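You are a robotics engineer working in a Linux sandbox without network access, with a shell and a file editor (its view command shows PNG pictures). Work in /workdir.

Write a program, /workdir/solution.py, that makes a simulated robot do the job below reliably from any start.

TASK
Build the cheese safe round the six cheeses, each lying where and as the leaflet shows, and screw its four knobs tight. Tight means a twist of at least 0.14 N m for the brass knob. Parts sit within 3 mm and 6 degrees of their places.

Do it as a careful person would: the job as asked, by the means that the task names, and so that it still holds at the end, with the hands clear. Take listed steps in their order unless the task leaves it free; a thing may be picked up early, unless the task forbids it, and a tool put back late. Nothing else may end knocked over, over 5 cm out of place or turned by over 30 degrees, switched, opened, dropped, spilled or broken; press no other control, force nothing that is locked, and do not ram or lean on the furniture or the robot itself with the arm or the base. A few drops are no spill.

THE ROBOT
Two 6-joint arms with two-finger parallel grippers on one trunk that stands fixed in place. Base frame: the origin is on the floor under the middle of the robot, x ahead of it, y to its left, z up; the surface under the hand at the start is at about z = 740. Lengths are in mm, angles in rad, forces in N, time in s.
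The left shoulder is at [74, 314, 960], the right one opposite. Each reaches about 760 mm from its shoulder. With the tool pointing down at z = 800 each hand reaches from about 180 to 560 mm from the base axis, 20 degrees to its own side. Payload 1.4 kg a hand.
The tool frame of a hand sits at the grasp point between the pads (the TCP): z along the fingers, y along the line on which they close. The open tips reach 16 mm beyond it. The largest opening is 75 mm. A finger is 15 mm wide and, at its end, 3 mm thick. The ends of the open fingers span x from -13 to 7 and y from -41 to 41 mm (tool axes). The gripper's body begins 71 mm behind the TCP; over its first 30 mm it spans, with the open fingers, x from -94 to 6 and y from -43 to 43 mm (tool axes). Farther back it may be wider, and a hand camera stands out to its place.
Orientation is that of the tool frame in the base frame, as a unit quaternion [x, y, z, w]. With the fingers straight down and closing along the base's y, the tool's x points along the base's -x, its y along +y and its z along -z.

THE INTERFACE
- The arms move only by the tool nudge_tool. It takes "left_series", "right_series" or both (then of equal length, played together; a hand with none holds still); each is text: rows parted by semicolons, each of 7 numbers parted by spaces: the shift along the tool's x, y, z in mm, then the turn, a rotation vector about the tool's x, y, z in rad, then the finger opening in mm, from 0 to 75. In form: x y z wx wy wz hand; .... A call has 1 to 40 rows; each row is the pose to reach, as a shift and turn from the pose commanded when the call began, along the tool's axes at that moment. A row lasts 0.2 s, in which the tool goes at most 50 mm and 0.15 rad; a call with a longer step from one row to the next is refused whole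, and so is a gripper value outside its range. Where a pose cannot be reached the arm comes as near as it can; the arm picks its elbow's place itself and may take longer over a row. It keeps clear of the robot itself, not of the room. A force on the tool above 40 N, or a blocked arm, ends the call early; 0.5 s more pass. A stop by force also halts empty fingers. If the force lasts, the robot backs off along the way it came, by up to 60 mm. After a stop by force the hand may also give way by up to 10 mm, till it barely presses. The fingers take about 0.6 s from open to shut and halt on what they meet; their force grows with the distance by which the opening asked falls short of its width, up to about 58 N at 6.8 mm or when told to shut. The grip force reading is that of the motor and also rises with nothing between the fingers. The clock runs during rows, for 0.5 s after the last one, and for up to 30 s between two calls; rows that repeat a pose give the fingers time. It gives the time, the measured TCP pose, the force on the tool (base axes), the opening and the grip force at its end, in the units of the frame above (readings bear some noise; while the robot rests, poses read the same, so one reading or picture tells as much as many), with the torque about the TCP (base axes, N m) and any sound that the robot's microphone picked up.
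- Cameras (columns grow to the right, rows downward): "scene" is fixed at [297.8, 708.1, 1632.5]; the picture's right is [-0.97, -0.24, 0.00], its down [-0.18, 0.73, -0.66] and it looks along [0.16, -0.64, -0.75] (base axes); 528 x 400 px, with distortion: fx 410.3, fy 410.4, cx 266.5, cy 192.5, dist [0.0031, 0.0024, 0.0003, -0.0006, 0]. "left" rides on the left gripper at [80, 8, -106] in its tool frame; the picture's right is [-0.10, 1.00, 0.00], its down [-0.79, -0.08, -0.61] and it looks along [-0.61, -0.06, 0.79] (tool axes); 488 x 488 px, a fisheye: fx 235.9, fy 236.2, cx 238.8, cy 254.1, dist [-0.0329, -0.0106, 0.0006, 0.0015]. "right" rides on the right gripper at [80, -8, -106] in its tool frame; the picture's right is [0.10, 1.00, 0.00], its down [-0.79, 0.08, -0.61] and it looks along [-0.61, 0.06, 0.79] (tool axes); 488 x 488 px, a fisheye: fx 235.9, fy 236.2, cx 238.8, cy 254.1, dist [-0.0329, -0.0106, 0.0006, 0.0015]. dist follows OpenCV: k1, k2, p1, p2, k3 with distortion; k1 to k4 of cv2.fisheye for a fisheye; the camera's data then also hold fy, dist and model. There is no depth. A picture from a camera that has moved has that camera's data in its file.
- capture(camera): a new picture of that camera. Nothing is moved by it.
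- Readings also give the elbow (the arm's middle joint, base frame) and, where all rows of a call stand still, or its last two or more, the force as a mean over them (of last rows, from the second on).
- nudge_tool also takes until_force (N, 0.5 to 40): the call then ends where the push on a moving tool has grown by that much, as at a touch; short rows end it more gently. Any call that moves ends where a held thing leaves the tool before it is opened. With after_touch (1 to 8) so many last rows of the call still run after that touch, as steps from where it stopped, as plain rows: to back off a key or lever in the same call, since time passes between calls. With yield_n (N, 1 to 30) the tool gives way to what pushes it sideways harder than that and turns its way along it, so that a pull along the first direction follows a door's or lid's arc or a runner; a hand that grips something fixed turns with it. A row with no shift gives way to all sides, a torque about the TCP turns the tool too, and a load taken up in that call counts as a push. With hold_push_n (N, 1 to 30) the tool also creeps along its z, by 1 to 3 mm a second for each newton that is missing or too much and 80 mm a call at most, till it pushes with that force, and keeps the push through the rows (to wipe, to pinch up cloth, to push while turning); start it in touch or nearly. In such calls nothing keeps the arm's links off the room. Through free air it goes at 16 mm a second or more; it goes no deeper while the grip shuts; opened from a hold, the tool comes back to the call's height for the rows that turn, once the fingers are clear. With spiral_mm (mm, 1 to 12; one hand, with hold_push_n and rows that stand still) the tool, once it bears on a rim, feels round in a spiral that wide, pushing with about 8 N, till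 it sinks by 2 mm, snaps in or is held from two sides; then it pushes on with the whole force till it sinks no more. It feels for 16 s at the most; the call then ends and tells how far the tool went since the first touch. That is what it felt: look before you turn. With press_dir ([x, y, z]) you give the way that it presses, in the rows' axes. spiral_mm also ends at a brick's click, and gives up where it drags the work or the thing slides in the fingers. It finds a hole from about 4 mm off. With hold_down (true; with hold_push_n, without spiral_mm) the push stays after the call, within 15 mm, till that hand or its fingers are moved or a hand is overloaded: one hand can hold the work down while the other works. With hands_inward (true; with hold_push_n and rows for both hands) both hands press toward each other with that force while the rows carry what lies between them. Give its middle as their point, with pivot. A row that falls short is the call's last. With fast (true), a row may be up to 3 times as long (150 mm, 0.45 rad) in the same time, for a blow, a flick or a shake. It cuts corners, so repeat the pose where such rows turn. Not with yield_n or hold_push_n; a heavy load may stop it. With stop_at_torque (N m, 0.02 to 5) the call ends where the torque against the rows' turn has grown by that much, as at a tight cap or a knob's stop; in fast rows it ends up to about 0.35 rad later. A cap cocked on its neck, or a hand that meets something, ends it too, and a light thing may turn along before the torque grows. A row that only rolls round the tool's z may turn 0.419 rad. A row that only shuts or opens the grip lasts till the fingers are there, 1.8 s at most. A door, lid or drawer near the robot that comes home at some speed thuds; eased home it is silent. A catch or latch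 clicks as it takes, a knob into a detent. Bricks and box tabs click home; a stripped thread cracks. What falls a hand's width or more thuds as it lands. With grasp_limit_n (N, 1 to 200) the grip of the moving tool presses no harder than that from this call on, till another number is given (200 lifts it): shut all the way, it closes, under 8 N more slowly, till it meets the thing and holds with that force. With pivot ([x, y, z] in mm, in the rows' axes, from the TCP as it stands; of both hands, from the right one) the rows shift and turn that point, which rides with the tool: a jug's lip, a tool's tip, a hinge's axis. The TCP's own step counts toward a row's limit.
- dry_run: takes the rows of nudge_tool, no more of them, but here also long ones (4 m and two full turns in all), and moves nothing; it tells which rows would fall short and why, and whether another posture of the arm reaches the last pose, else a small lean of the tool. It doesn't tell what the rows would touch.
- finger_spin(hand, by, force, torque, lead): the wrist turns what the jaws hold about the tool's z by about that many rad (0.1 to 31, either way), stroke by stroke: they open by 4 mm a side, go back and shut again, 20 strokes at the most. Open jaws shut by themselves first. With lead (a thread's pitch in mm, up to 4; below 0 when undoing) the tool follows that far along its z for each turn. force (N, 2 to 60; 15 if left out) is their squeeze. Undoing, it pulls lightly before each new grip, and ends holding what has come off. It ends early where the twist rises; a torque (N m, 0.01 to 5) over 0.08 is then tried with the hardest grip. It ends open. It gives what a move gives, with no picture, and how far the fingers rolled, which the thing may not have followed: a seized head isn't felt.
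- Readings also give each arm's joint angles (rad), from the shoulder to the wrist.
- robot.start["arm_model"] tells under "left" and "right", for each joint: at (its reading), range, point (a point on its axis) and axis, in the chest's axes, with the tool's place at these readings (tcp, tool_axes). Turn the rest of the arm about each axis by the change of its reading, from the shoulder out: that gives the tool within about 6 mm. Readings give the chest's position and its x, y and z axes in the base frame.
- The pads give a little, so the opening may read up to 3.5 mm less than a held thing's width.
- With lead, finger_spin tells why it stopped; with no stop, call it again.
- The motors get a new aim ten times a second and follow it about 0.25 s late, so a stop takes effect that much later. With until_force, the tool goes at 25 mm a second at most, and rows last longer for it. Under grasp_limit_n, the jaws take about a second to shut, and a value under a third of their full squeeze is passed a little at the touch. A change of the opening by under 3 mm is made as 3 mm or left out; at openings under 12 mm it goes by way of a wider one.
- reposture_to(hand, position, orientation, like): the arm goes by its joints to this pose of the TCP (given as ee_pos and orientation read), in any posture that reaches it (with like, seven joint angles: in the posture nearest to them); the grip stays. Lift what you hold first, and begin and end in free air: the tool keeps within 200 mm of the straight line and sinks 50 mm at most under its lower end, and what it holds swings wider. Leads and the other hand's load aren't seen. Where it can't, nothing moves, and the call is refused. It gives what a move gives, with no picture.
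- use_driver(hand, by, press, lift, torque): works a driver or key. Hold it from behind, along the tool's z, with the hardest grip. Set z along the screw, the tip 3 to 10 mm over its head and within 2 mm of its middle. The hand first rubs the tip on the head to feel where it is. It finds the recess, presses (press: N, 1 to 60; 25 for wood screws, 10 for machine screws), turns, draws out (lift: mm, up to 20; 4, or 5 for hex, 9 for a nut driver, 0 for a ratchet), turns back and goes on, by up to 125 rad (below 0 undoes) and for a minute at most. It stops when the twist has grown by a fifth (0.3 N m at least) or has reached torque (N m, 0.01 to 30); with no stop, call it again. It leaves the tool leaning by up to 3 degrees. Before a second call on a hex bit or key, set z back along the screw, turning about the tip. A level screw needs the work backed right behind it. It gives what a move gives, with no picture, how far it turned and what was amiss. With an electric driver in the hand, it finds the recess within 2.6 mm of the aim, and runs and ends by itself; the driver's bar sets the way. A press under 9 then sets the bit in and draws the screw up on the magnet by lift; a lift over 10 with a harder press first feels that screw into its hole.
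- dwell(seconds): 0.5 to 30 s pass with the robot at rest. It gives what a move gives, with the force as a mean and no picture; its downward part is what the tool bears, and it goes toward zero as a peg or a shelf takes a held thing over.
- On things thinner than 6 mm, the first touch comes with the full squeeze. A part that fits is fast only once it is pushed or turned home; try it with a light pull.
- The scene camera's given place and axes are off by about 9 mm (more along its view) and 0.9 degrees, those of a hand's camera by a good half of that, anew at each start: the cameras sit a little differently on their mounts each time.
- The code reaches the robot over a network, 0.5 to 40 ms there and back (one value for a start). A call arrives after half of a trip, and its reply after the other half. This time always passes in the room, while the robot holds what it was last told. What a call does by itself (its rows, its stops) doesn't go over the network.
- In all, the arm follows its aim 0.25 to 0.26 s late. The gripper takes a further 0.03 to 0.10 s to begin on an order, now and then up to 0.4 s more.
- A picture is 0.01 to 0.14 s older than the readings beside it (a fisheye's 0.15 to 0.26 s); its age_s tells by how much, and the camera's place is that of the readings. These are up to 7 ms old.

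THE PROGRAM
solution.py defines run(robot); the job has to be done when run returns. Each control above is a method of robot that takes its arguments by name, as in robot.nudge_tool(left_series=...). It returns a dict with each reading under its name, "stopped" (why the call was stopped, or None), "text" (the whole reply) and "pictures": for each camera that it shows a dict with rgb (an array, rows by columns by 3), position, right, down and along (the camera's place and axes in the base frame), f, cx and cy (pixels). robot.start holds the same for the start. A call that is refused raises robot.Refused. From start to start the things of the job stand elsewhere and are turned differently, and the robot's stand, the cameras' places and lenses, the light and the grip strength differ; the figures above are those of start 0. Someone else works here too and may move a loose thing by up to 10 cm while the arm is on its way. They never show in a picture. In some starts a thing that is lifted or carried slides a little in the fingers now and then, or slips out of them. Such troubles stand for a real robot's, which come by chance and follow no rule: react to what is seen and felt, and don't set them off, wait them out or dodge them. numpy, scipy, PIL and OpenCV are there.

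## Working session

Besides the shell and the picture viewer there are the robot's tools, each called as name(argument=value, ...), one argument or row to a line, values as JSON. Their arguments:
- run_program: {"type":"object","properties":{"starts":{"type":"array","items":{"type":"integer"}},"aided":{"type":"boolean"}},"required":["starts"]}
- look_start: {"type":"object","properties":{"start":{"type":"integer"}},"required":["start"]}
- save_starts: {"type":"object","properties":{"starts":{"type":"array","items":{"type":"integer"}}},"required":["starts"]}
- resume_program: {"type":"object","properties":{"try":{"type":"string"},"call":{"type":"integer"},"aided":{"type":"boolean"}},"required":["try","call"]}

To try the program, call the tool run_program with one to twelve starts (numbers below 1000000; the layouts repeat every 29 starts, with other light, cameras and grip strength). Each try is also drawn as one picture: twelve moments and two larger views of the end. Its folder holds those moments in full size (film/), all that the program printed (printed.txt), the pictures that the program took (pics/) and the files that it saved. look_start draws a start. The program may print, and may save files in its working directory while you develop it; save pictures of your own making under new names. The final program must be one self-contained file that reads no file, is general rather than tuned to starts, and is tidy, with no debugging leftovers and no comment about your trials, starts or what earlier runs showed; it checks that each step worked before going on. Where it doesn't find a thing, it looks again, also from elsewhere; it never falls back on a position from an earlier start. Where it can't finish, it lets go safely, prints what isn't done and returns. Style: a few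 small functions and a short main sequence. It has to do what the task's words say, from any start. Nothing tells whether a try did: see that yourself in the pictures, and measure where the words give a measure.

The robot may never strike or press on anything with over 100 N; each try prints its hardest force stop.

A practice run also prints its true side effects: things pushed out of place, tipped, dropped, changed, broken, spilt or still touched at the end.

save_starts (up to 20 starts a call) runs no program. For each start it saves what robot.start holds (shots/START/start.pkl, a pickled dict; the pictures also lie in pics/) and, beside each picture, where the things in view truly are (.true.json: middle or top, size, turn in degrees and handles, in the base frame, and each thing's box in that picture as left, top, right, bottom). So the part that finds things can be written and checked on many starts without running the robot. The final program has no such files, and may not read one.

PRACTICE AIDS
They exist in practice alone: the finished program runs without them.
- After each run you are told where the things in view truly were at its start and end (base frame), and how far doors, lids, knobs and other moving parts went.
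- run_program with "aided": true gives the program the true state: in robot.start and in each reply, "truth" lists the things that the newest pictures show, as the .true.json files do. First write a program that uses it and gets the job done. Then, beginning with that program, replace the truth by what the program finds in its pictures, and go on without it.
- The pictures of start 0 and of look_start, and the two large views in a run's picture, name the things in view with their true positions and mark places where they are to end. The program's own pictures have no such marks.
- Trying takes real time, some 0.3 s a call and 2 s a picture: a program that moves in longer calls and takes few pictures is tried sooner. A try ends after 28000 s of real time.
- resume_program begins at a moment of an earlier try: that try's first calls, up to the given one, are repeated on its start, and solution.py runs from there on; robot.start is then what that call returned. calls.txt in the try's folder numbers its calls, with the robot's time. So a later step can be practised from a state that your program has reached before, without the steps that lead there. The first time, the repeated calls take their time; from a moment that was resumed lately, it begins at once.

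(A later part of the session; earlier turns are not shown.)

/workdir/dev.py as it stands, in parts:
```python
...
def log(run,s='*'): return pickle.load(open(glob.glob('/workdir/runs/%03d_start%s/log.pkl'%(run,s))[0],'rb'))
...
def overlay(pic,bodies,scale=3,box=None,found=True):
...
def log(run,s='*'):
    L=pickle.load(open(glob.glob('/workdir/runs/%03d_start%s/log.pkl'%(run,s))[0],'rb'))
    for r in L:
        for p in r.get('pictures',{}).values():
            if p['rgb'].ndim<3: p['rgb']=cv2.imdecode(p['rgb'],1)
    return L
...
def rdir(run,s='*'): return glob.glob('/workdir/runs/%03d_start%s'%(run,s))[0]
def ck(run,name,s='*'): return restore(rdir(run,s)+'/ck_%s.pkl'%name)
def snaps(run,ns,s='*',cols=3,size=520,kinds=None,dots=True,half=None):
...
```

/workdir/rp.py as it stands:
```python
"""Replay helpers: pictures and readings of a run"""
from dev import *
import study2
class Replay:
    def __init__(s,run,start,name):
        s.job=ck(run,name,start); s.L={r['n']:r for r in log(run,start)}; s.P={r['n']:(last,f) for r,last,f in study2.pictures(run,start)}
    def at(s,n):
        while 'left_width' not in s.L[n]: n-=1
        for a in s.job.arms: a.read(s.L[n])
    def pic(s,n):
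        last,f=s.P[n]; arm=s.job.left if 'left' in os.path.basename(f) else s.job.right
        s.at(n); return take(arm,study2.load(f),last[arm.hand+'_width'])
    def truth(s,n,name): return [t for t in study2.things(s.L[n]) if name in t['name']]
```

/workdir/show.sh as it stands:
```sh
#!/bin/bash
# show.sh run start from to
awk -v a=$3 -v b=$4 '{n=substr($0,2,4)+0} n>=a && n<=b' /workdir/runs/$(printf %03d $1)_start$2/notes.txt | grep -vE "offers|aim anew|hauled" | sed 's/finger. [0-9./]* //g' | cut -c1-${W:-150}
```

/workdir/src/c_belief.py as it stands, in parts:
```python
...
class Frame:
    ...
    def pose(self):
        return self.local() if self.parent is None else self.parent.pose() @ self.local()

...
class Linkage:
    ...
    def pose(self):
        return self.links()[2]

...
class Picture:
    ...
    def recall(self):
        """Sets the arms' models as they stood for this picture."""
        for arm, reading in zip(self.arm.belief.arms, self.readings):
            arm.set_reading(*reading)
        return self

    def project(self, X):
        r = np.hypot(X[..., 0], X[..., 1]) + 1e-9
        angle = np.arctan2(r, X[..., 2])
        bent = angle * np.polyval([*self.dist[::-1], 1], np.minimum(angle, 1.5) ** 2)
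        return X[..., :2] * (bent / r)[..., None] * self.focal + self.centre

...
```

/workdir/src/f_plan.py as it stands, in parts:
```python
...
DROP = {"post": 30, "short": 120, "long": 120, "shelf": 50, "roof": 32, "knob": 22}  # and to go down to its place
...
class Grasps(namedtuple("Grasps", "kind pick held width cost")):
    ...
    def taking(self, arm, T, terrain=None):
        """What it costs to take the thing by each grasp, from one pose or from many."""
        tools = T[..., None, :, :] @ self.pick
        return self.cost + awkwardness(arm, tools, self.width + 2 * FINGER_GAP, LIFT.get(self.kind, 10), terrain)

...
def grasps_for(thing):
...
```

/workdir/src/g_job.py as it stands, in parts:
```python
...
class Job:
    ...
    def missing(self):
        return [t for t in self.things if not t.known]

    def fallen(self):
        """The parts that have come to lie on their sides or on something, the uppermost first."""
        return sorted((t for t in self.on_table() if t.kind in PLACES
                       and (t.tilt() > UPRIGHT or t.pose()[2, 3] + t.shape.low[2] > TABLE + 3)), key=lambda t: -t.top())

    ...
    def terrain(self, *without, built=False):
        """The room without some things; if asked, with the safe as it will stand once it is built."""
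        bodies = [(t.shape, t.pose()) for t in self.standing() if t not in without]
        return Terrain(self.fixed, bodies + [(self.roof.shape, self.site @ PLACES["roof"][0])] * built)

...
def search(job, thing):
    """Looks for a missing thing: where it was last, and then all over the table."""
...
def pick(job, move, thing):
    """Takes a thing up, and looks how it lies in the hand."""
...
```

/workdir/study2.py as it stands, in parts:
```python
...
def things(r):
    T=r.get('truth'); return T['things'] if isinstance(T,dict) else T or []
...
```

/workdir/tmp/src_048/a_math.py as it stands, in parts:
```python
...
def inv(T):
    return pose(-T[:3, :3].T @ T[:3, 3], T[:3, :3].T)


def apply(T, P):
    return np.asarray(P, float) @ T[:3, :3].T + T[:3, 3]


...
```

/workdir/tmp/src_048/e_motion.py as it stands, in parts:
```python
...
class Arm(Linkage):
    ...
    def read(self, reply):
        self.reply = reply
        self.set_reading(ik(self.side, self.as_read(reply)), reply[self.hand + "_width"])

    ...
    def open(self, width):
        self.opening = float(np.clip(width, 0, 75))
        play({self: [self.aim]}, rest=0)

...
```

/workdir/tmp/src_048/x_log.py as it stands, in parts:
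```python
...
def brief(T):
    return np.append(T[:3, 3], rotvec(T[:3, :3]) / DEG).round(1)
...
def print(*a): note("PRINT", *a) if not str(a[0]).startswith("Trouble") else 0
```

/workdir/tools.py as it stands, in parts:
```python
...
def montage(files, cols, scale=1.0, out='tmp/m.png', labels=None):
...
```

```bash
cd /workdir && cat src/f_plan.py
```

```text
# ---------------------------------------------------------------- grasps

LIFT = {"post": 24, "short": 21, "long": 21}  # how far a thing has to come straight up as it is taken
DROP = {"post": 30, "short": 120, "long": 120, "shelf": 50, "roof": 32, "knob": 22}  # and to go down to its place
FORCE = {"post": 40, "short": 25, "long": 25, "shelf": 30, "roof": 45, "knob": 42, **dict.fromkeys(CHEESES, 3.5)}
FINGER_GAP = 5.0
UPRIGHT = 8 * DEG


class Grasps(namedtuple("Grasps", "kind pick held width cost")):
    """One or many ways to hold a thing: tool poses in its frame, as it is taken and once it is lifted."""

    def only(self, index):
        return Grasps(self.kind, *(column[index] for column in self[1:]))

    def taking(self, arm, T, terrain=None):
        """What it costs to take the thing by each grasp, from one pose or from many."""
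        tools = T[..., None, :, :] @ self.pick
        return self.cost + awkwardness(arm, tools, self.width + 2 * FINGER_GAP, LIFT.get(self.kind, 10), terrain)

    def leaving(self, arm, goals, terrain=None, rise=None):
        return awkwardness(arm, goals @ self.held, self.width + 6, rise or DROP.get(self.kind, 35), terrain)


def pinch(point, yaw, tilt, lean=0.0):
    """The tool pose that puts the pads' ends round a point."""
    return pose(point, tool_frame(yaw * DEG, tilt * DEG, lean * DEG)) @ pose(-10 * EZ)


def side_grasps(height, sides, skew_cost=0, tilts=(-30, -25, *range(-20, 41, 10), 45, 50, 55, 60)):
    """Grasps across upright sides, each given as (yaw, width, x, y). A skewed grasp turns the thing as it shuts."""
    skews = (0, -20, 20) if skew_cost else (0,)
    for (yaw, width, x, y), half_turn, tilt, skew in itertools.product(sides, (0, 180), tilts, skews):
        point = (x, y, max(height, 4.2 + 6 * np.cos(tilt * DEG) + 6.5 * abs(np.sin(tilt * DEG)), 20 * (tilt == 55)))
        yield (pinch(point, yaw + half_turn + skew, tilt), pinch(point, yaw + half_turn, tilt),
               width * (1 + abs(skew) / 75), ((tilt - 15) / 30) ** 2 + skew_cost * bool(skew) + 10 * (tilt == 55))


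def round_grasps(height, width):
    return side_grasps(height, [(yaw, width, 0, 0) for yaw in range(0, 180, 15)])


def log_grasps():
    for yaw, tilt, lean, y in itertools.product((90, 270), range(-20, 51, 10), range(-24, 25, 12), (0, -11, 11)):
        tool = pose((0, y, 13.2), rot(lean * DEG * EY)) @ pinch((0, 0, 1.8 + abs(lean) / 5), yaw, tilt)
        yield tool, tool, 32, ((tilt - 15) / 30) ** 2 + (lean / 10) ** 2 + abs(y) / 20


def panel_grasps():
    """Pinches on the top bar. They lean no more than a panel can in the rack without jamming."""
    for yaw, tilt, lean, x in itertools.product((0, 180), range(-20, 61, 10), (0, -2.5, 2.5), (0, -25, 25)):
        point = (x, 0, PANEL_HEIGHT - 12)
        yield (pose(point, rot(lean * DEG * EX)) @ pinch((0, 0, 0), yaw, tilt), pinch(point, yaw, tilt), 8,
               ((tilt - 15) / 30) ** 2 + abs(lean) / 4 + abs(x) / 12)


def base_grasps(depth=8):
    """Pinches on the base's walls, with the corner of one fingertip wedged in a socket."""
    for (x, y), yaw, tilt in itertools.product(CORNERS, range(0, 360, 90), range(15, 51, 5)):
        out = np.sign((x, y)) * 14.25 * ((1, 0) if yaw % 180 else (0, 1))
        corner = flat(x + out[0], y + out[1], BASE_TOP - depth, yaw * DEG) @ pose(depth * (np.tan(min(tilt, 45) * DEG) - 1) * EX)
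        tool = corner @ pose(R=tool_frame(0, tilt * DEG)) @ pose((-6, 0, -16))
        yield tool, tool, 11.5, ((tilt - 35) / 12) ** 2


def rack_grasps():
    """Pinches on the wall of the panel rack, with one finger in an outer slot; a short panel leaves its ends free."""
    for x, side, yaw, tilt, lean in itertools.product((-78, -40, 0, 40, 78), (-1, 1), (0, 180), (10, 25, 42, 52), range(-30, 31, 6)):
        tips = pose((x, side * (70.5 - abs(lean) / 12), RACK_TOP - 5), rot(lean * DEG * EX))
        tool = tips @ pinch((0, 0, 0), yaw, tilt) @ pose(-6 * EZ)
        yield tool, tool, 14, (lean / 12) ** 2 + (x / 50) ** 2 + 3 * (tilt > 45)


GRASPS = {kind: Grasps(kind, *map(np.array, zip(*grasps))) for kind, grasps in {
    "white": round_grasps(13, 46), "yellow": round_grasps(11, 46), "knob": round_grasps(11, 22),
    "roof": round_grasps(21, 23), "log": log_grasps(), "short": panel_grasps(), "long": panel_grasps(),
    "square": side_grasps(10, [(0, 46, 0, 0), (90, 46, 0, 0)], skew_cost=5),
    "pyramid": side_grasps(9, [(0, 46, 0, 0), (90, 46, 0, 0)], skew_cost=5),
    "heart": side_grasps(10, [(90, 50, 0, 8)], skew_cost=13),
    "shelf": side_grasps(SHELF_TOP - 8, [(0, 49, 0, 0)]),
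    "post": side_grasps(POST_HEIGHT - 28, [(0, 26, 0, 0), (90, 26, 0, 0)]),
    "base": base_grasps(), "panel rack": rack_grasps()}.items()}


def across(height, width, count=2, axis=EZ):
    return [((0, 0, height), rot(k * np.pi / count * axis) @ EX, width) for k in range(count)]


def edge_grasps(half):
    """Pinches on any edge of a fallen panel. If they lean, one finger only reaches under the edge, to raise it."""
    edges = [(pose((x, 0, PANEL_HEIGHT)), tilt) for x in np.linspace(12 - half, half - 12, 7) for tilt in (-20, 0, 20, 40)]
    edges += [(pose((-half, 0, z), rot(-90 * DEG * EY)), tilt) for z in (54, 75, 96) for tilt in (-50, -35, -20, -8)]
    for (edge, tilt), lean, turn in itertools.product(edges, np.array([0, 20, 30, 40, 50, -20, -30, -40, -50]) * DEG, HALF_TURNS):
        side, opening = np.sign(lean), 4 + (11 + 12 * abs(np.sin(lean))) / np.cos(lean)
        held, hinge = edge @ pinch(-12 * EZ, 0, tilt), edge @ pose(-4 * side * EY, rot(-lean * EX))
        tool = hinge @ pinch((0, side * (opening / 2 - 3.5), -5), 0, tilt) if lean else held
        yield turn @ tool, held, max(opening - 2 * FINGER_GAP, 8), (tilt / 40) ** 2 + abs(edge[0, 3]) / 40 + 6 * abs(lean)


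HALF_TURNS = [pose(54 * EZ, rot(np.pi * axis)) @ pose(-54 * EZ) for axis in np.eye(4, 3)]  # leave a panel as it was
EDGE_GRASPS = {kind: Grasps(kind, *map(np.array, zip(*edge_grasps(SHAPES[kind].high[0])))) for kind in PANELS}
PINCHES = {  # where a fallen thing can be pinched: a point, the line on which the fingers close, and the width
    "knob": across(12, 22, 12), "white": across(17, 46, 12), "yellow": across(13, 46, 12), "square": across(12, 46),
    "pyramid": across(9, 46), "log": across(13, 32, 15, EY), "roof": across(24, 23, 12),
    "heart": [((0, 8, 12), EX, 50), ((5, 3, 12), unit(EY + EX), 44), ((-5, 3, 12), unit(EY - EX), 44)],
    "post": across(55, 26) + across(75, 26) + across(95, 26), "shelf": [((0, 0, SHELF_TOP - 8), EY, 49)]}


def rescue_grasps(thing):
    """Grasps from above on a thing that has fallen."""
    up, shape = thing.pose()[2, :3], thing.shape
    for (point, line, width), flip, tilt in itertools.product(PINCHES[thing.kind], (1, -1), range(-35, 56, 5)):
        y, z = flip * line, unit(line * (line @ up) - up)
        tool = pose(point, np.column_stack([np.cross(y, z), y, z]) @ rot(-tilt * DEG * EY)) @ pose(-10 * EZ)
        free = SHAPES["palm"].distance(apply(inv(tool), shape.cloud)).min() > 5
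        if free and abs(line @ up) < 0.92:
            lever = np.linalg.norm(point - shape.middle)
            yield tool, tool, width, ((tilt - 10) / 40) ** 2 + 6 * (line @ up) ** 2 + lever / 40


def grasps_for(thing):
    if thing.tilt() < UPRIGHT:
        return GRASPS[thing.kind]
    if thing.kind in PANELS:
        grasps, up = EDGE_GRASPS[thing.kind], thing.pose()[2, :3]
        pointing = grasps.pick[:, :3, 2]
        scoops = (abs(up[1]) > 0.75) & (pointing[:, 1] * up[1] < 0)
        return grasps.only((pointing @ up < -0.15) & ((grasps.width == 8) | scoops))
    rows = list(rescue_grasps(thing))
    if not rows:
        raise Hopeless("the %s lies so that it can't be taken" % thing.kind)
    return Grasps(thing.kind, *map(np.array, zip(*rows)))


# ---------------------------------------------------------------- room to move

MARGINS = (1, 2, 4, 7, 12, 20)
TRUNK = np.array([(0, 0, 829), (163, 432, 38)])  # the middle and half size of the robot's beam, which overhangs the table


class Terrain:
    """Height maps, a cell to the mm, of all that stands in the room; each is widened by one of the margins."""

    def __init__(self, fixed, bodies):
        top = fixed.copy()
        solids = [apply(T, s.rings.reshape(-1, 3)) for shape, T in bodies for s in shape.solids if len(s.rings) > 1]
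        for P in sorted(solids, key=lambda P: P[:, 2].max()):
            cv2.fillConvexPoly(top, cv2.convexHull(np.int32(P[:, 1::-1] - GRID[0, 0, ::-1] + 0.5)), P[:, 2].max())
        self.maps = [cv2.dilate(top, cv2.getStructuringElement(cv2.MORPH_ELLIPSE, (2 * m + 1,) * 2)) for m in MARGINS]

    def clearance(self, P, drop=0.0):
        """The widest margin that each cloud of points keeps, if they all sank by `drop`."""
        i, j = (np.clip(P[..., k] - GRID[0, 0, k] + 0.5, 0, self.maps[0].shape[k] - 1).astype(int) for k in (0, 1))
        to_trunk = np.max([np.abs(P[..., k] - TRUNK[0, k]) - TRUNK[1, k] for k in range(3)], 0).min(-1).clip(0)
        return np.take((0, *MARGINS), sum((top[i, j] < P[..., 2] - drop).all(-1) for top in self.maps)).clip(0, to_trunk)


def hand_cloud(opening):
    """Points on the hand for one or many openings."""
    clouds = [SHAPES[kind].cloud for kind in ("finger+", "finger-", "palm")]
    side = np.repeat([0.5, -0.5, 0], [len(c) for c in clouds])
    return np.vstack(clouds) + np.multiply.outer(opening, side)[..., None] * EY


HAND_SAG = np.clip(0.06 * np.linalg.norm(hand_cloud(0) - 16 * EZ, axis=1), 0.5, 8)


def above(tools, by):
    """Poses drawn back from grasps: upward along the pads, and a little along the fingers."""
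    return shifted(tools, by * unit(EZ - tools[..., :3, 1] * tools[..., 2:3, 1] - 0.8 * tools[..., :3, 2]))


def retreat(arm, T, by):
    """The pose drawn back from a grasp by this much, or as far as the arm reaches."""
    tools = np.array([above(T, part * by) for part in np.linspace(0.1, 1, 10)])
    return tools[max(np.minimum.accumulate(arm.reach(tools) > 0.03).sum() - 1, 0)]


def awkwardness(arm, tools, opening, rise, terrain=None):
    """A cost for each tool pose that grows near the arm's limits and near obstacles; infinite where it won't do."""
    margin = np.min([arm.reach(T) for T in (tools, shifted(tools, rise * EZ), above(tools, 35))], 0)
    cost = np.where(margin > 0.05, 0.15 / np.maximum(margin, 0.05), np.inf)
    for T in arm.blocked:
        cost += 4 * (np.linalg.norm((tools - T)[..., :3, :] * (200, 200, 200, 1), axis=(-1, -2)) < 130)
    if terrain:
        fits = np.isfinite(cost)
        cloud = hand_cloud(np.broadcast_to(opening, cost.shape)[fits])
        room = np.min([terrain.clearance(placed(cloud, T), HAND_SAG) for T in (tools[fits], above(tools[fits], 20))], 0)
        cost[fits] += np.where(room > 0, 8 / np.maximum(room, 1), np.inf)
    return cost


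def arm_balls(arm, q):
    """Centres of balls of 50 mm radius that cover an arm and its hand."""
    points, axes, T = arm.links_at(q)
    hand = [(-44, 0, -125), (-44, 0, -75), (-10, 0, -30), (25, 0, -125), (85, 0, -120)]
    return np.vstack([link_balls(points, axes)[0], apply(T, hand)])


def path_room(arm, path, terrain):
    """The least clearance along a path, as a share of what is wanted there; less is wanted near its ends."""
    tools, cloud = np.array([arm.links_at(q)[2] for q in path]), hand_cloud(max(arm.width, arm.opening))
    if arm.held:
        cloud = np.vstack([cloud, apply(arm.held.local(), arm.held.shape.cloud)])
    P = placed(cloud, tools)
    at_ends = np.max([m * (terrain.clearance(P[[0, -1]], m) >= m) for m in MARGINS], 0)
    wanted = np.min(0.12 * np.linalg.norm(P[:, None] - P[[0, -1]], axis=3).max(2) + 0.5 * at_ends, 1)
    share = terrain.clearance(P, np.minimum(wanted, 15)[:, None]) / np.clip(wanted, 0.1, 12)
    for other in arm.belief.arms:
        if other is not arm:
            mine = np.concatenate([P[:, ::8], [arm_balls(arm, q) for q in path]], 1)
            apart = np.linalg.norm(mine[:, :, None] - arm_balls(other, other.q), axis=3).min(2) - 50
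            apart[:, P[:, ::8].shape[1]:] -= 50
            share = np.minimum(share, apart.min(1) / np.clip(wanted, 0.1, 25))
    return share[wanted > 1.5].min(initial=1)


def route(arm, goal, terrain):
    """A smooth path in joint space to a pose; it rises over what is in the way."""
    ends, rng = np.array([ik(arm.side, arm.aim), arm.joints_for(goal)]), np.random.default_rng(len(arm.blocked))
    t, best = np.linspace(0, 1, 41)[:, None], (0, None)
    blend = np.array([1, 5, 10, 10, 5, 1]) * t ** np.arange(6) * (1 - t) ** np.arange(5, -1, -1)
    for n in range(80):
        vias = []
        for q in ends:
            T, rise = fk(arm.side, q), min(25 * n, 260) * rng.uniform(0.2, 1)
            inward = unit(((60, 300 * arm.side, 0) - T[:3, 3]) * (1, 1, 0))
            aside = inward * rng.uniform(-0.1, 0.7) + np.append(rng.normal(0, 0.25, 2), 0) * (n > 10)
            via = ik(arm.side, shifted(T, rise * (EZ + aside)))
            vias += [np.clip(via, Q_LOW + (0, 0, 0.35, 0, 0, 0), Q_HIGH - 0.03)] * 2
        path = blend @ [ends[0], *vias, ends[1]]
        best = max(best, (path_room(arm, path, terrain), path), key=lambda option: option[0])
        if best[0] > 0.95 - n / 100:
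            return best[1]
    raise Trouble("no free path for the %s arm" % arm.hand)
```

```bash
cd /workdir && export OMP_NUM_THREADS=1; nproc; W=175 ./show.sh 49 2 173 177; W=175 ./show.sh 49 8 102 106;  W=175 ./show.sh 49 25 58 75; ls runs/049_start25/snaps | head -20 | tr '\n' ' '
```

```text
1
[ 173   492]   under [-0.1 -0.1  0.2  0.1  0.1 -0.3] [-0.5  -0.79 -0.75] raise 50.0 of 50.0
[ 176   500]   at grasp [ 1.  -0.9  0.6  0.4  0.3 -0.1] lag [-0.92 -1.41  0.31]
[ 177   503]   grip 0.0 0.1 [-0.16 -0.22  0.96]
[ 177   503] TROUBLE the long is not where it should be
[ 102   315]   under [ 0.3  0.7  0.2 -0.   0.1  0. ] [0.34 0.31 0.59] raise 25.0 of 50.0
[ 105   319]   at grasp [-0.4 -0.2  0.3  0.2 -0.1  0.1] lag [-0.3   0.85  0.61]
[ 106   321]   grip 0.0 8.5 [-0.63  0.59  0.37]
[ 106   321] TROUBLE the short is not where it should be
[  58   195]   under [ 0.2  0.2  0.5 -0.1  0.   0.2] [-0.02  0.49 -0.04] raise 25.0 of 50.0
[  61   198]   at grasp [ 0.6 -0.7  0.3 -0.1  0.3  0.1] lag [-0.6   0.45 -0.64]
[  62   201]   grip 6.4 42.9 [-0.04  0.08 -0.13]
[  65   204]   see right 0.65: short 0.67/74  
[  65   204]   in hand [ 6.94 -1.29  1.44 -0.43  4.35  6.76] lag [-0.77  0.13  1.51] 6.4 42.4
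[  67   210]   see right 0.52: short 0.62/100 WIDE10 0.50 
[  69   215] TROUBLE something is in the way of the right hand
[  71   218] PUT DOWN short [ 321. -277.  740.    0.    0.  -60.]
[  73   226]   see right 0.42: short 0.52/71 WIDE7 0.31 
[  74   229] !! stopped in row 5 (right hand): the held thing left the tool; the commanded pose is now the measured one []
[  75   230] TROUBLE stopped in row 5 (right hand): the held thing left the tool; the commanded pose is now the measured one
0029.pkl 0035.pkl 0036.pkl 0045.pkl 0052.pkl 0056.pkl 0059.pkl 0061.pkl 0065.pkl 0067.pkl 0073.pkl 0080.pkl 0086.pkl 0089.pkl 0097.pkl 0098.pkl 0106.pkl 0113.pkl 0117.pkl 0123.pkl 
```

```bash
cd /workdir && export OMP_NUM_THREADS=1; python3 -c "
import sys; sys.path.insert(0,'/workdir')
from dev import *
import shutil
snaps(49,[59,61,65,67,73],25,cols=5,size=380,half=200); a=cv2.imread('tmp/m.png')
import os
print(sorted(os.listdir('runs/049_start2/snaps'))[20:34], sorted(os.listdir('runs/049_start8/snaps'))[10:24])
snaps(49,[174,176],2,cols=5,size=380,half=200); b=cv2.imread('tmp/m.png')
snaps(49,[103,105],8,cols=5,size=380,half=200); c=cv2.imread('tmp/m.png')
r=np.zeros_like(a); r[:, :760]=b[:,:760]; r[:,760:1520]=c[:,:760]
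cv2.imwrite('tmp/m.png',np.vstack([a,r]))
"
```

```text
['0120.pkl', '0124.pkl', '0126.pkl', '0134.pkl', '0143.pkl', '0145.pkl', '0153.pkl', '0154.pkl', '0162.pkl', '0168.pkl', '0171.pkl', '0174.pkl', '0176.pkl', '0182.pkl'] ['0077.pkl', '0078.pkl', '0087.pkl', '0094.pkl', '0098.pkl', '0103.pkl', '0105.pkl', '0112.pkl', '0118.pkl', '0121.pkl', '0126.pkl', '0128.pkl', '0136.pkl', '0142.pkl']
```

View /workdir/tmp/m.png

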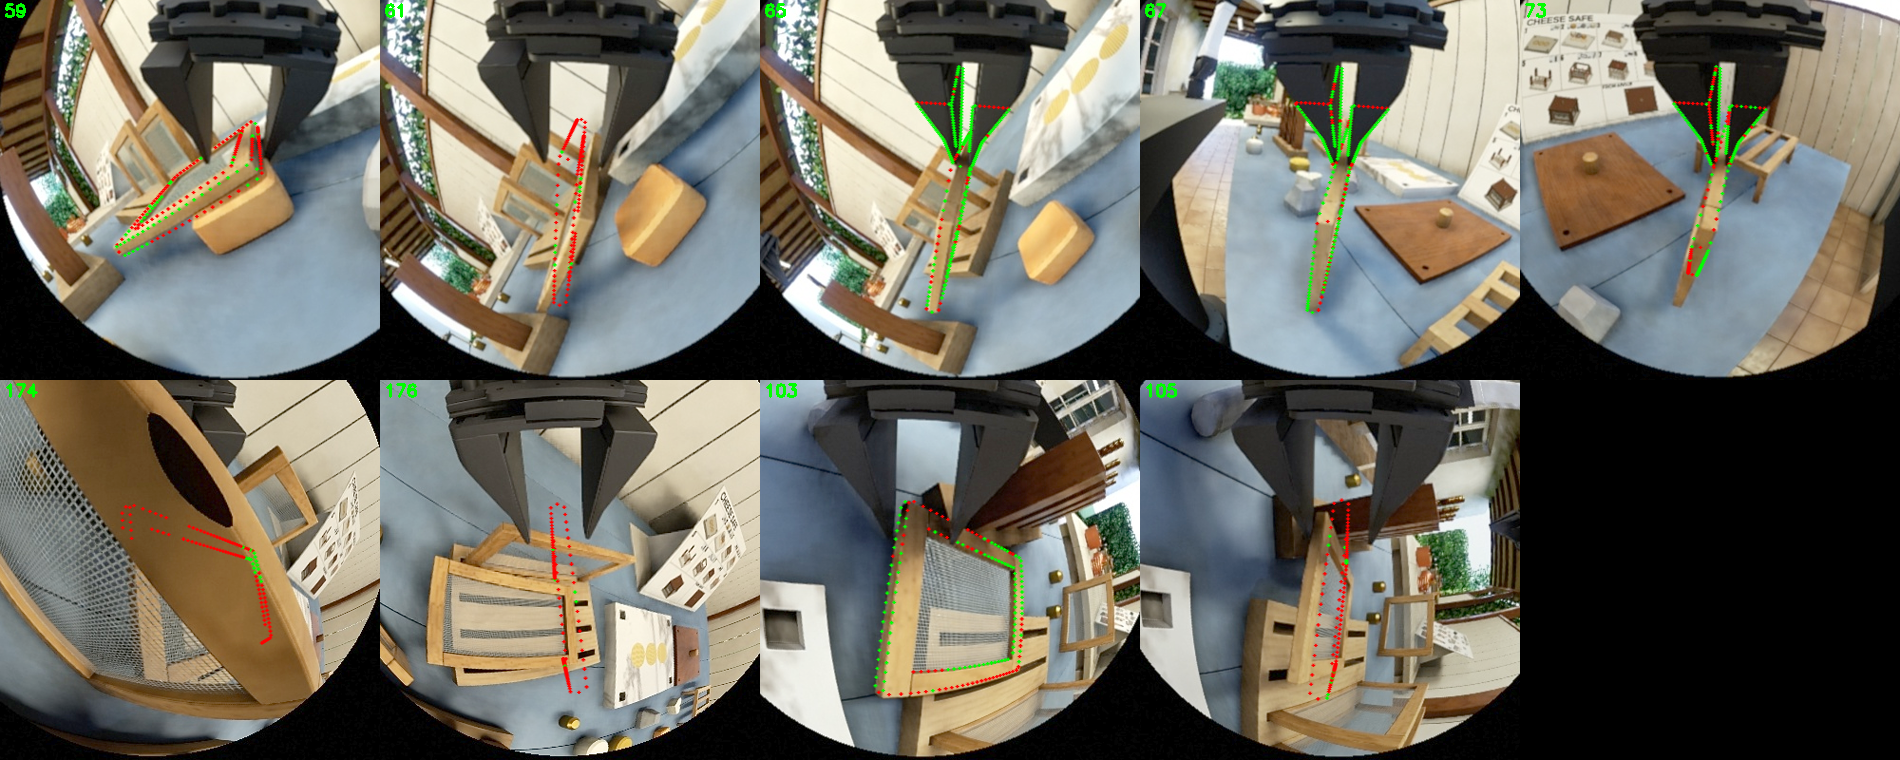

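```bash
cd /workdir && export OMP_NUM_THREADS=1; ls runs/049_start27/*.pkl; cat src/e_motion.py | sed -n '/^class Arm/,$p' | head -140; sed -n '/^def tool_frame/,/^def /p' src/a_math.py; grep -n "Q_LOW\|Q_HIGH" src/a_math.py | head -4
```

```text
runs/049_start27/ck_drop40.pkl
runs/049_start27/ck_failed51.pkl
runs/049_start27/ck_found51.pkl
runs/049_start27/ck_look44.pkl
runs/049_start27/ck_look50.pkl
runs/049_start27/ck_survey.pkl
runs/049_start27/log.pkl
class Arm(Linkage):
    """One arm. Poses given to it are true poses in the room; `aim` is the command, in the terms of its readings."""

    def __init__(self, robot, belief, hand):
        self.robot, self.hand, self.side, self.opening = robot, hand, SIDE[hand], 75.0
        self.aim, self.reply, self.blocked = self.as_read(robot.start), robot.start, []
        self.held, self.held_width, self.overrun = None, 0.0, np.zeros(3)
        mount = inv(self.aim) @ self.camera_of(robot.start["pictures"][hand])
        super().__init__(belief, self.side, ik(self.side, self.aim), mount)

    @staticmethod
    def camera_of(data):
        return pose(data["position"], np.column_stack([data["right"], data["down"], data["along"]]))

    def as_read(self, reply):
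        return pose(reply[self.hand + "_ee_pos"], fk(self.side, np.delete(reply[self.hand + "_joint angles"], 2))[:3, :3])

    def read(self, reply):
        self.reply = reply
        self.set_reading(ik(self.side, self.as_read(reply)), reply[self.hand + "_width"])

    def aim_anew(self):
        """Makes the present pose the command, which a stop has left a little unsure."""
        self.aim = fk(self.side, self.q)
        try:
            self.read(self.robot.reposture_to(
                hand=self.hand, position=self.aim[:3, 3].tolist(), like=self.reply[self.hand + "_joint angles"],
                orientation=Rotation.from_matrix(self.aim[:3, :3]).as_quat().tolist()))
            note("  aim anew", self.hand, brief(inv(self.aim) @ fk(self.side, self.q)), self.reply["text"].split("\n")[-1])
        except self.robot.Refused as refusal:
            print("The %s arm keeps its command: %s" % (self.hand, refusal))

    def reach(self, T):
        """How far one or many poses lie inside the arm's limits and clear of the robot's chest."""
        wrist = np.maximum(T[..., :3, :] @ (-44, 0, -166.3, 1) - (130, np.inf, 900), 0)
        x, T = self.belief.mean, inv(self.foot.pose()) @ T
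        true = ik(self.side, T)
        q = true - x[self.offset] - capped(true - ik(self.side, shifted(T, -x[self.trim])))
        return np.min([leeway(true) + 0.02, leeway(q), 2 * (1.2 - q[..., 0]), np.linalg.norm(wrist, axis=-1) / 100 - 1.05], 0)

    def joints_for(self, T):
        q = true = ik(self.side, inv(self.foot.pose()) @ T)
        for _ in range(6):
            q = true - self.error(np.maximum(q, (-9, -9, FORE_BEND + 0.05, -9, -9, -9)))[0]
        return q

    def aim_for(self, T, push=(0, 0, 0)):
        """The command that holds the tool at a pose while it pushes with some force."""
        q = self.joints_for(T)
        return fk(self.side, q + push @ motions(*self.links_at(q))[:3] / 1000 / STIFFNESS)

    def commanded(self):
        """The true pose that the command stands for."""
        return self.links_at(ik(self.side, self.aim))[2]

    def lag(self):
        """How far the tool trails its command."""
        return (self.commanded() - self.pose())[:3, 3]

    def check_lag(self):
        if np.linalg.norm(self.lag()) > 12:
            self.blocked.append(self.commanded())
            raise Trouble("something is in the way of the %s hand" % self.hand)

    def has_dropped(self):
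        return self.held is not None and self.width < 0.6 * self.held_width

    def follow(self, path, speed=1.0, **options):
        """Goes smoothly along a path of closely spaced joint angles."""
        poses = [fk(self.side, q) for q in path]
        steps = np.column_stack([[*map(gap, poses, poses[1:])], np.abs(np.diff(path, axis=0))]) / ((45,) + (0.14,) * 7)
        rows = np.cumsum([0, *steps.max(1)])
        times = eased(int(1.5 * rows[-1] / speed) + 2) * rows[-1]
        path = np.transpose([np.interp(times, rows, v) for v in path.T])
        return play({self: [fk(self.side, q) for q in path]}, fast=speed > 1, **options)

    def glide(self, aim, step=12.0, **options):
        """Changes the command along a straight line, by about `step` mm a row."""
        d, a = gap(self.aim, aim)
        return play({self: [between(self.aim, aim, t) for t in eased(int(max(d / step, a / 0.08)) + 2)]}, **options)

    def line(self, T, step=12.0, **options):
        return self.glide(self.aim_for(T), step, **options)

    def nudge(self, shift, turn=(0, 0, 0), step=12.0, **options):
        """Changes the command by a shift and a turn in the room's axes."""
        T = self.commanded()
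        return self.line(pose(T[:3, 3] + shift, rot(turn) @ T[:3, :3]), step, **options)

    def miss(self, T):
        """The shift and the turn that would bring the tool to a pose."""
        here = self.pose()
        return T[:3, 3] - here[:3, 3], rotvec(T[:3, :3] @ here[:3, :3].T)

    def settle(self, T, tolerance=0.8, tries=3):
        for _ in range(tries):
            shift, turn = self.miss(T)
            if np.hypot(np.linalg.norm(shift), 70 * np.linalg.norm(turn)) < tolerance:
                break
            self.check_lag()
            self.nudge(0.7 * shift, 0.7 * turn)

    def open(self, width):
        self.opening = float(np.clip(width, 0, 75))
        play({self: [self.aim]}, rest=0)

    def grip(self, force):
        self.opening = 0.0
        play({self: [self.aim]}, rest=1, grasp_limit_n=force)

    def look(self):
        data = self.robot.capture(camera=self.hand)["pictures"][self.hand]
        self.set_reading(ik(self.side, self.camera_of(data) @ inv(self.mount)), self.width)
        return Picture(data, self)
def tool_frame(yaw, tilt=0.0, lean=0.0):
    """Fingers down with the camera behind them as seen along `yaw`, the tips swung ahead and to the left."""
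    return rot(yaw * EZ) @ rot(-tilt * EY) @ rot(lean * EX) @ DOWN


88:Q_LOW = np.array([-2.583, -1.536, 0.035, -1.536, 0.035, -2.059])
89:Q_HIGH = np.array([3.019, 2.059, 3.054, 1.536, 3.107, 2.059])
133:    return np.minimum(np.minimum(q - Q_LOW, Q_HIGH - q).min(-1), spare / 100)
```

```bash
cd /workdir && export OMP_NUM_THREADS=1; cat > tmp/t2.py <<'E'
import sys; sys.path.insert(0,'/workdir')
from rp import *
job=ck(49,'found51',27)
t=job.fallen()[0]; print(t.kind, brief(inv(job.rack.pose())@t.pose()), brief(job.rack.pose()))
g=grasps_for(t); terrain=job.terrain(t)
for arm in job.arms:
    a=g.taking(arm,t.pose()); b=g.taking(arm,t.pose(),terrain)
    print(arm.hand,len(a),np.isfinite(a).sum(),np.isfinite(b).sum())
    for k in np.flatnonzero(np.isfinite(a)&(g.held[:,2,2]**2<2)):
        T=t.pose()@g.pick[k]; 
        if abs((inv(t.pose())@T)[0,3])>45: print((inv(t.pose())@T)[:3,3].round(), T[:3,2].round(2), a[k].round(1))
r=Replay(49,27,'look50'); print([n for n in r.P if n>40])
ims=[overlay(r.pic(n),[job.rack],1) for n in r.P if n>40]
montage(ims,5)
E
python3 tmp/t2.py
```

```text
short [  -6.   -58.3   15.7    0.1  -36.  -176.1] [574.   72.9 740.1  -0.1  -0.1 -86.7]
left 74 0 0
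right 74 0 0
[42, 44, 46, 48, 50, 51]
```

View /workdir/tmp/m.png

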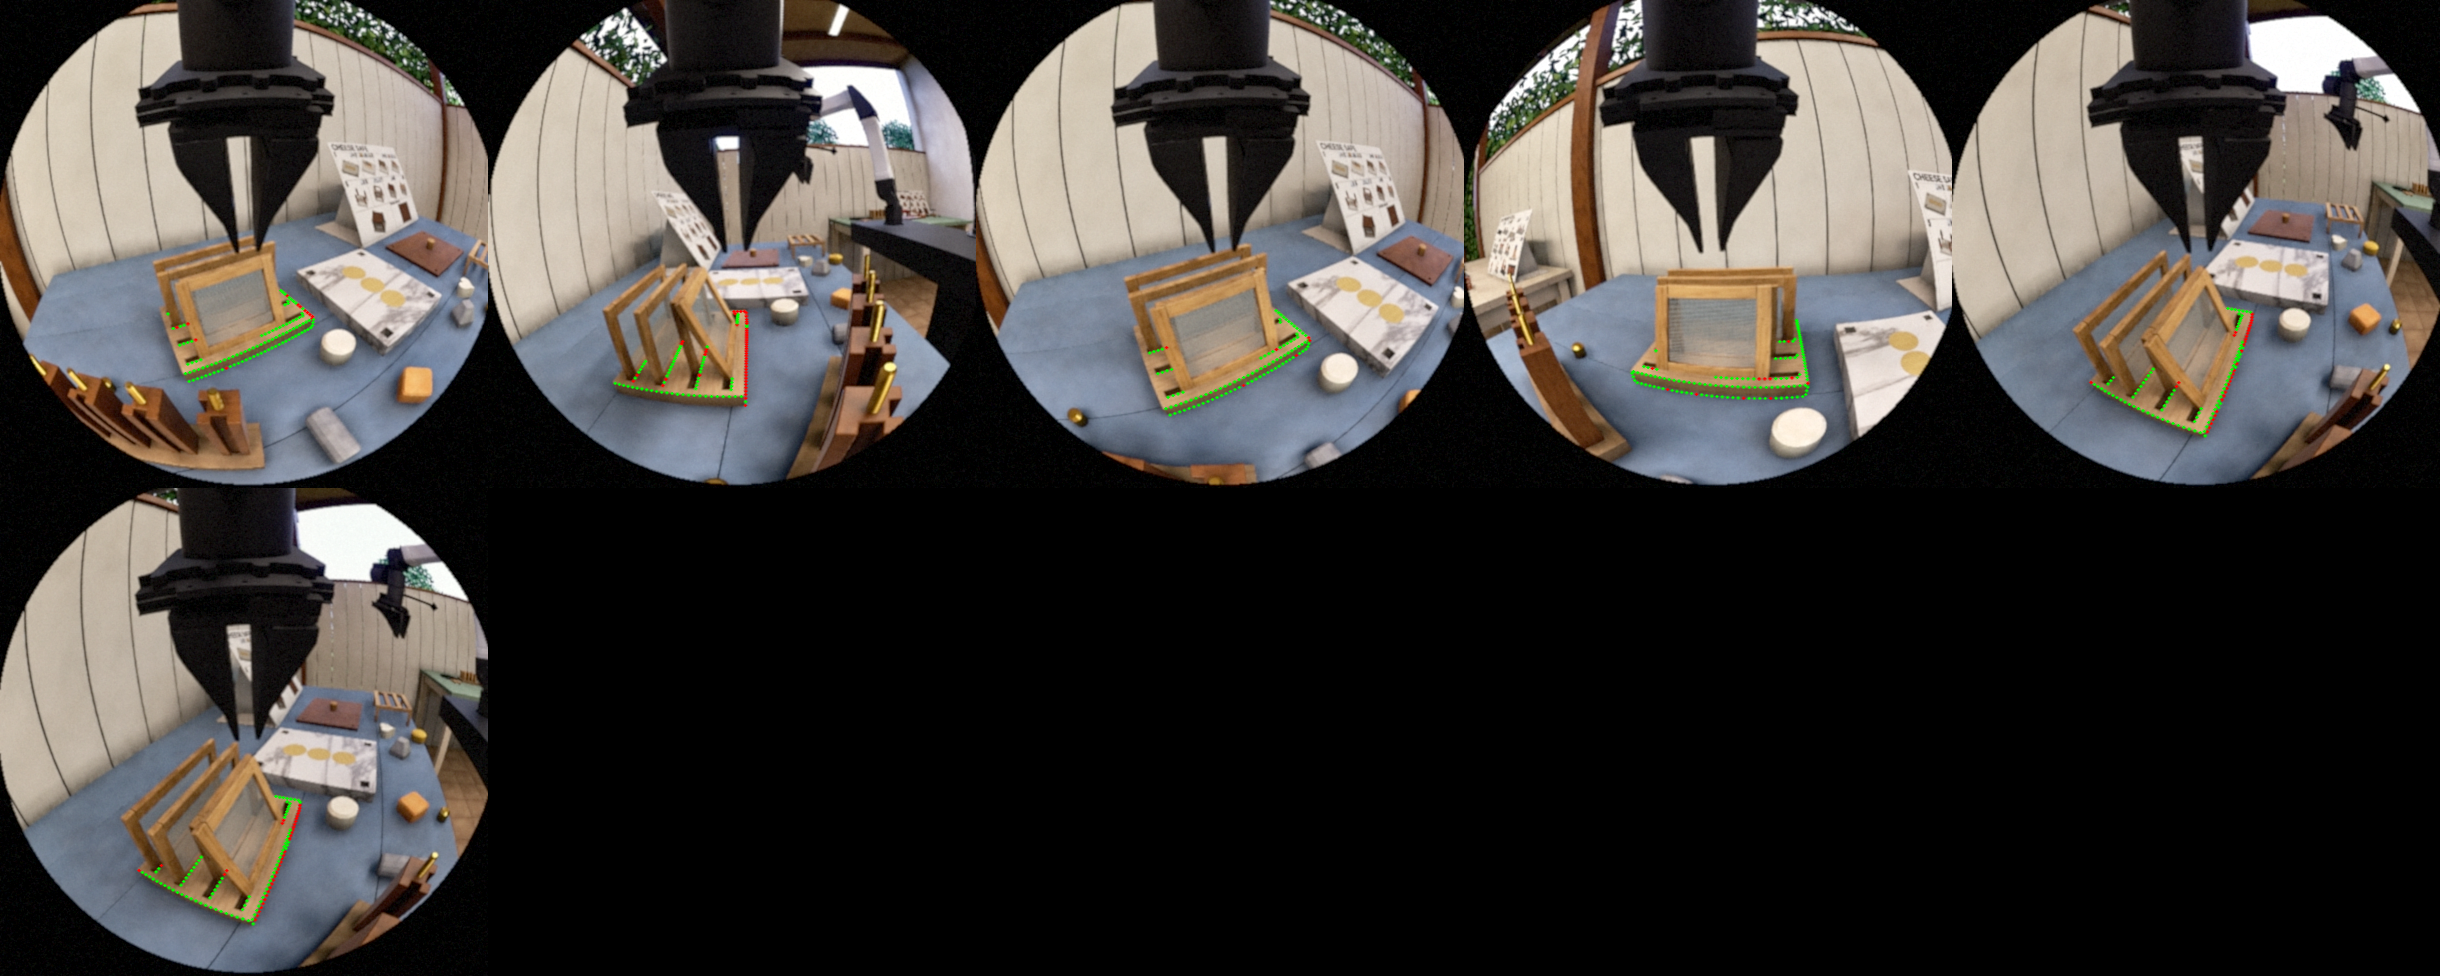

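```bash
cd /workdir && export OMP_NUM_THREADS=1; sed -n '1,/^class Solid/p' src/b_shapes.py | head -40; sed -n '/^class Frame/,/^class Linkage/p' src/c_belief.py | head -70; cat > tmp/cases.py <<'E'
import sys; sys.path.insert(0,'/workdir')
from rp import *
import re
cases=[]
for s in (0,1,2,4,8,11,17,23,25,26,27,28):
    L=open(rdir(49,s)+'/notes.txt').read().split('\n'); log_=log(49,s)
    for i,l in enumerate(L):
        if 'EXP DROP' in l:
            kind=l.split()[-1] if 0 else re.search(r'DROP (\w+)',l).group(1)
            n=[int(x[1:5]) for x in L[i:] if 'SEARCH' in x][0]
            m=[int(x[1:5]) for x in L[i:] if 'EXP TRUE' in x][0]
            T=[t for r in log_ if n-2<=r['n']<=m for t in study2.things(r) if kind in t['name']]
            seen={tuple(np.round(t['centre']).astype(int)):(t['foot_top_z'],t['yaw']) for t in T}
            print(s,n,kind,{tuple(map(int,k)):v for k,v in seen.items() if abs(k[2]-800)>.6})
E
python3 tmp/cases.py 2>&1 | cut -c1-190
```

```text
# ---------------------------------------------------------------- shapes

# The tone of a top face (log brightness, log red over blue, greenness), then how much each of these varies.
PAINTS = {
    "table": (4.75, -0.25, 0.02, 0.45, 0.12, 0.04), "marble": (5.33, 0.1, 0.02, 0.3, 0.11, 0.04),
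    "mat": (5.15, 0.68, 0.21, 0.3, 0.2, 0.07), "hole": (3.9, 0.35, 0.05, 0.6, 0.4, 0.1),
    "pine": (4.85, 0.8, 0.11, 0.42, 0.25, 0.06), "teak": (4.3, 1.2, 0.03, 0.42, 0.33, 0.12),
    "brass": (4.4, 1.2, 0.33, 0.7, 0.4, 0.15), "white": (5.45, 0.13, 0.03, 0.3, 0.13, 0.04),
    "yellow": (5.0, 1.2, 0.39, 0.35, 0.28, 0.08), "orange": (5.05, 1.05, 0.2, 0.35, 0.28, 0.07),
    "grey": (5.15, 0.09, 0.01, 0.3, 0.11, 0.04), "black": (3.6, 0.2, 0.02, 0.55, 0.25, 0.07),
    "vague": (4.7, 0.2, 0.04, 0.6, 0.5, 0.1)}
PAINT = {name: i for i, name in enumerate(PAINTS)}
TONES = np.array(list(PAINTS.values()))


def rect(a, b, x=0.0, y=0.0):
    return np.array([(-a, -b), (a, -b), (a, b), (-a, b)]) + (x, y)


def disc(r, x=0.0, y=0.0, n=20):
    a = np.arange(n) * 2 * np.pi / n
    return np.column_stack([np.cos(a), np.sin(a)]) * r * (1 + 3.3 / n ** 2) + (x, y)


def rounded(a, r):
    arcs = [k * np.pi / 2 + np.linspace(np.pi, 1.5 * np.pi, 4) for k in range(4)]
    return np.vstack([c + r * np.column_stack([np.cos(t), np.sin(t)]) for c, t in zip(rect(a - r, a - r), arcs)])


class Solid:
class Frame:
    """An uncertain pose that rides on a parent frame (None: the room)."""

    def __init__(self, belief, kind=None):
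        self.belief, self.kind, self.shape, self.index = belief, kind, SHAPES.get(kind), belief.add(np.zeros(6))
        self.parent, self.pivot, self.rest, self.known = None, np.eye(4), np.eye(4), False
        self.trail, self.losses = [], 0

    def put(self, parent, local, sigma, pivot=None):
        self.parent, self.pivot, self.known = parent, local if pivot is None else pivot, True
        self.rest = inv(self.pivot) @ local
        self.belief.reset(self.index, sigma)
        return self

    def loosen(self, sigma):
        self.belief.loosen(self.index, sigma)

    def lose(self, shift=0.0):
        """Notes that a thing has to be looked for, and where it was last."""
        self.trail, self.losses = self.trail[-1:] + [shifted(self.pose(), shift)], self.losses + 1
        self.put(None, self.pose(), np.zeros(6)).known = False

    def local(self):
        return self.pivot @ twist(self.belief.mean[self.index]) @ self.rest

    def pose(self):
        return self.local() if self.parent is None else self.parent.pose() @ self.local()

    def middle(self):
        return apply(self.pose(), self.shape.middle)

    def top(self):
        return apply(self.pose(), self.shape.cloud)[:, 2].max()

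    def tilt(self):
        return np.arccos(np.clip(self.pose()[2, 2], -1, 1))

    def jacobian(self):
        """How the frame moves in the room (as a twist) with each unknown."""
        J = np.zeros((6, len(self.belief.mean))) if self.parent is None else self.parent.jacobian()
        G = self.pose() @ inv(self.rest)
        R = G[:3, :3]
        J[:, self.index] = np.block([[R, np.cross(G[:3, 3], R.T).T], [0 * R, R]])
        return J

    def rides_on(self, frame):
        return self is frame or (self.parent is not None and self.parent.rides_on(frame))

    def with_riders(self):
        return [t for t in self.belief.things if t is self or (t.known and t.rides_on(self))]


def capped(turns, limit=0.15):
    return turns / np.maximum(np.abs(turns).max(-1, keepdims=True) / limit, 1)


class Linkage:
0 45 short {}
1 67 short {(468, 290, 794): ([740.0, 848.0], -65.0)}
1 94 short {(468, 290, 794): ([740.0, 848.0], -65.0), (447, 274, 794): ([740.0, 848.0], -67.0)}
2 46 short {(390, 75, 760): ([739.0, 781.0], -75.0)}
2 106 short {(364, 435, 794): ([740.0, 848.0], -30.0), (444, 167, 764): ([760.0, 768.0], -55.0)}
2 162 long {}
2 206 long {}
4 45 short {(373, 151, 783): ([739.0, 826.0], -88.0)}
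4 108 short {(374, 152, 783): ([739.0, 827.0], -89.0), (444, 216, 814): ([760.0, 868.0], -87.0)}
4 288 long {(266, 367, 744): ([740.0, 748.0], 179.0), (528, 171, 764): ([760.0, 768.0], -87.0)}
8 44 short {(430, 185, 814): ([760.0, 868.0], -110.0)}
8 87 short {(486, 440, 794): ([740.0, 848.0], 150.0), (413, 141, 765): ([760.0, 770.0], -104.0)}
8 229 long {}
8 252 long {(531, 229, 797): ([756.0, 839.0], -103.0)}
11 46 short {(445, 338, 767): ([739.0, 795.0], -87.0)}
11 189 long {(548, 311, 808): ([759.0, 856.0], -88.0)}
17 43 short {(467, 226, 814): ([760.0, 868.0], -87.0)}
17 88 short {(535, 438, 794): ([740.0, 848.0], 0.0), (539, 255, 805): ([754.0, 857.0], -92.0)}
23 46 short {(505, 190, 793): ([740.0, 846.0], -86.0)}
23 134 short {(426, 354, 794): ([740.0, 848.0], 120.0), (595, 165, 814): ([760.0, 868.0], -71.0)}
23 179 long {(566, 237, 765): ([760.0, 770.0], -41.0)}
25 45 short {(521, 102, 767): ([760.0, 775.0], -149.0)}
25 106 short {(290, -307, 744): ([740.0, 748.0], 125.0), (532, 114, 767): ([760.0, 774.0], -144.0)}
25 188 long {}
25 214 long {(581, 261, 810): ([758.0, 862.0], -75.0)}
26 44 short {(500, 245, 811): ([760.0, 863.0], -95.0)}
26 94 short {(596, -192, 794): ([740.0, 848.0], -180.0), (525, 242, 814): ([760.0, 868.0], -112.0)}
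27 44 short {(539, 77, 806): ([754.0, 857.0], -87.0)}
28 46 short {(597, 131, 767): ([760.0, 774.0], -144.0)}
```

```bash
cd /workdir && export OMP_NUM_THREADS=1; cat > tmp/pc.py <<'E'
import sys; sys.path.insert(0,'/workdir')
from rp import *
CASES=[(0,45,(542,218,800)),(1,67,(468,290,794)),(2,46,(390,75,760)),(2,106,(444,167,764)),(2,162,(491,191,763)),(4,45,(373,151,783)),(4,108,(444,216,814)),(8,44,(430,185,814)),(8,87,(413,141,765)),(8,229,(522,185,800)),(8,252,(531,229,797)),(11,46,(445,338,767)),(11,189,(548,311,808)),(17,43,(467,226,814)),(17,88,(539,255,805)),(23,46,(505,190,793)),(23,134,(595,165,814)),(23,179,(566,237,765)),(25,45,(521,102,767)),(25,106,(532,114,767)),(25,188,(562,268,800)),(25,214,(581,261,810)),(26,44,(500,245,811)),(26,94,(525,242,814)),(27,44,(539,77,806)),(28,46,(597,131,767))]
def case(s,n):
    f='/workdir/tmp/case_%d_%d.pkl'%(s,n); r=Replay(49,s,'look%d'%n)
    ns=[k for k in r.P if k<=n][-2:]; pics=[r.pic(k) for k in ns]
    return r.job, r.job.missing()[0], pics
E
cat > tmp/t3.py <<'E'
import sys; sys.path.insert(0,'/workdir/tmp')
from pc import *
ims=[]
for s,n,c in [CASES[i] for i in (0,1,4,5,10,12,21,25)]:
    job,t,pics=case(s,n); row=[]
    for p in pics:
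        p.recall(); uv=p.project(apply(inv(p.arm.camera.pose()),np.array(c,float))).astype(int).clip(100,388)
        sl=np.s_[uv[1]-100:uv[1]+100,uv[0]-100:uv[0]+100]
        tones=p.tones(p.rgb)
        im=p.raw[...,::-1][sl]; rb=(np.clip(tones[...,1][sl]+.3,0,1.5)/1.5*255).astype(np.uint8)
        ims+=[cv2.resize(x[::-1,::-1].copy(),(240,240)) for x in (im,cv2.applyColorMap(rb,cv2.COLORMAP_JET))]
montage(ims,8)
E
python3 tmp/t3.py
```

```text
(no output)
```

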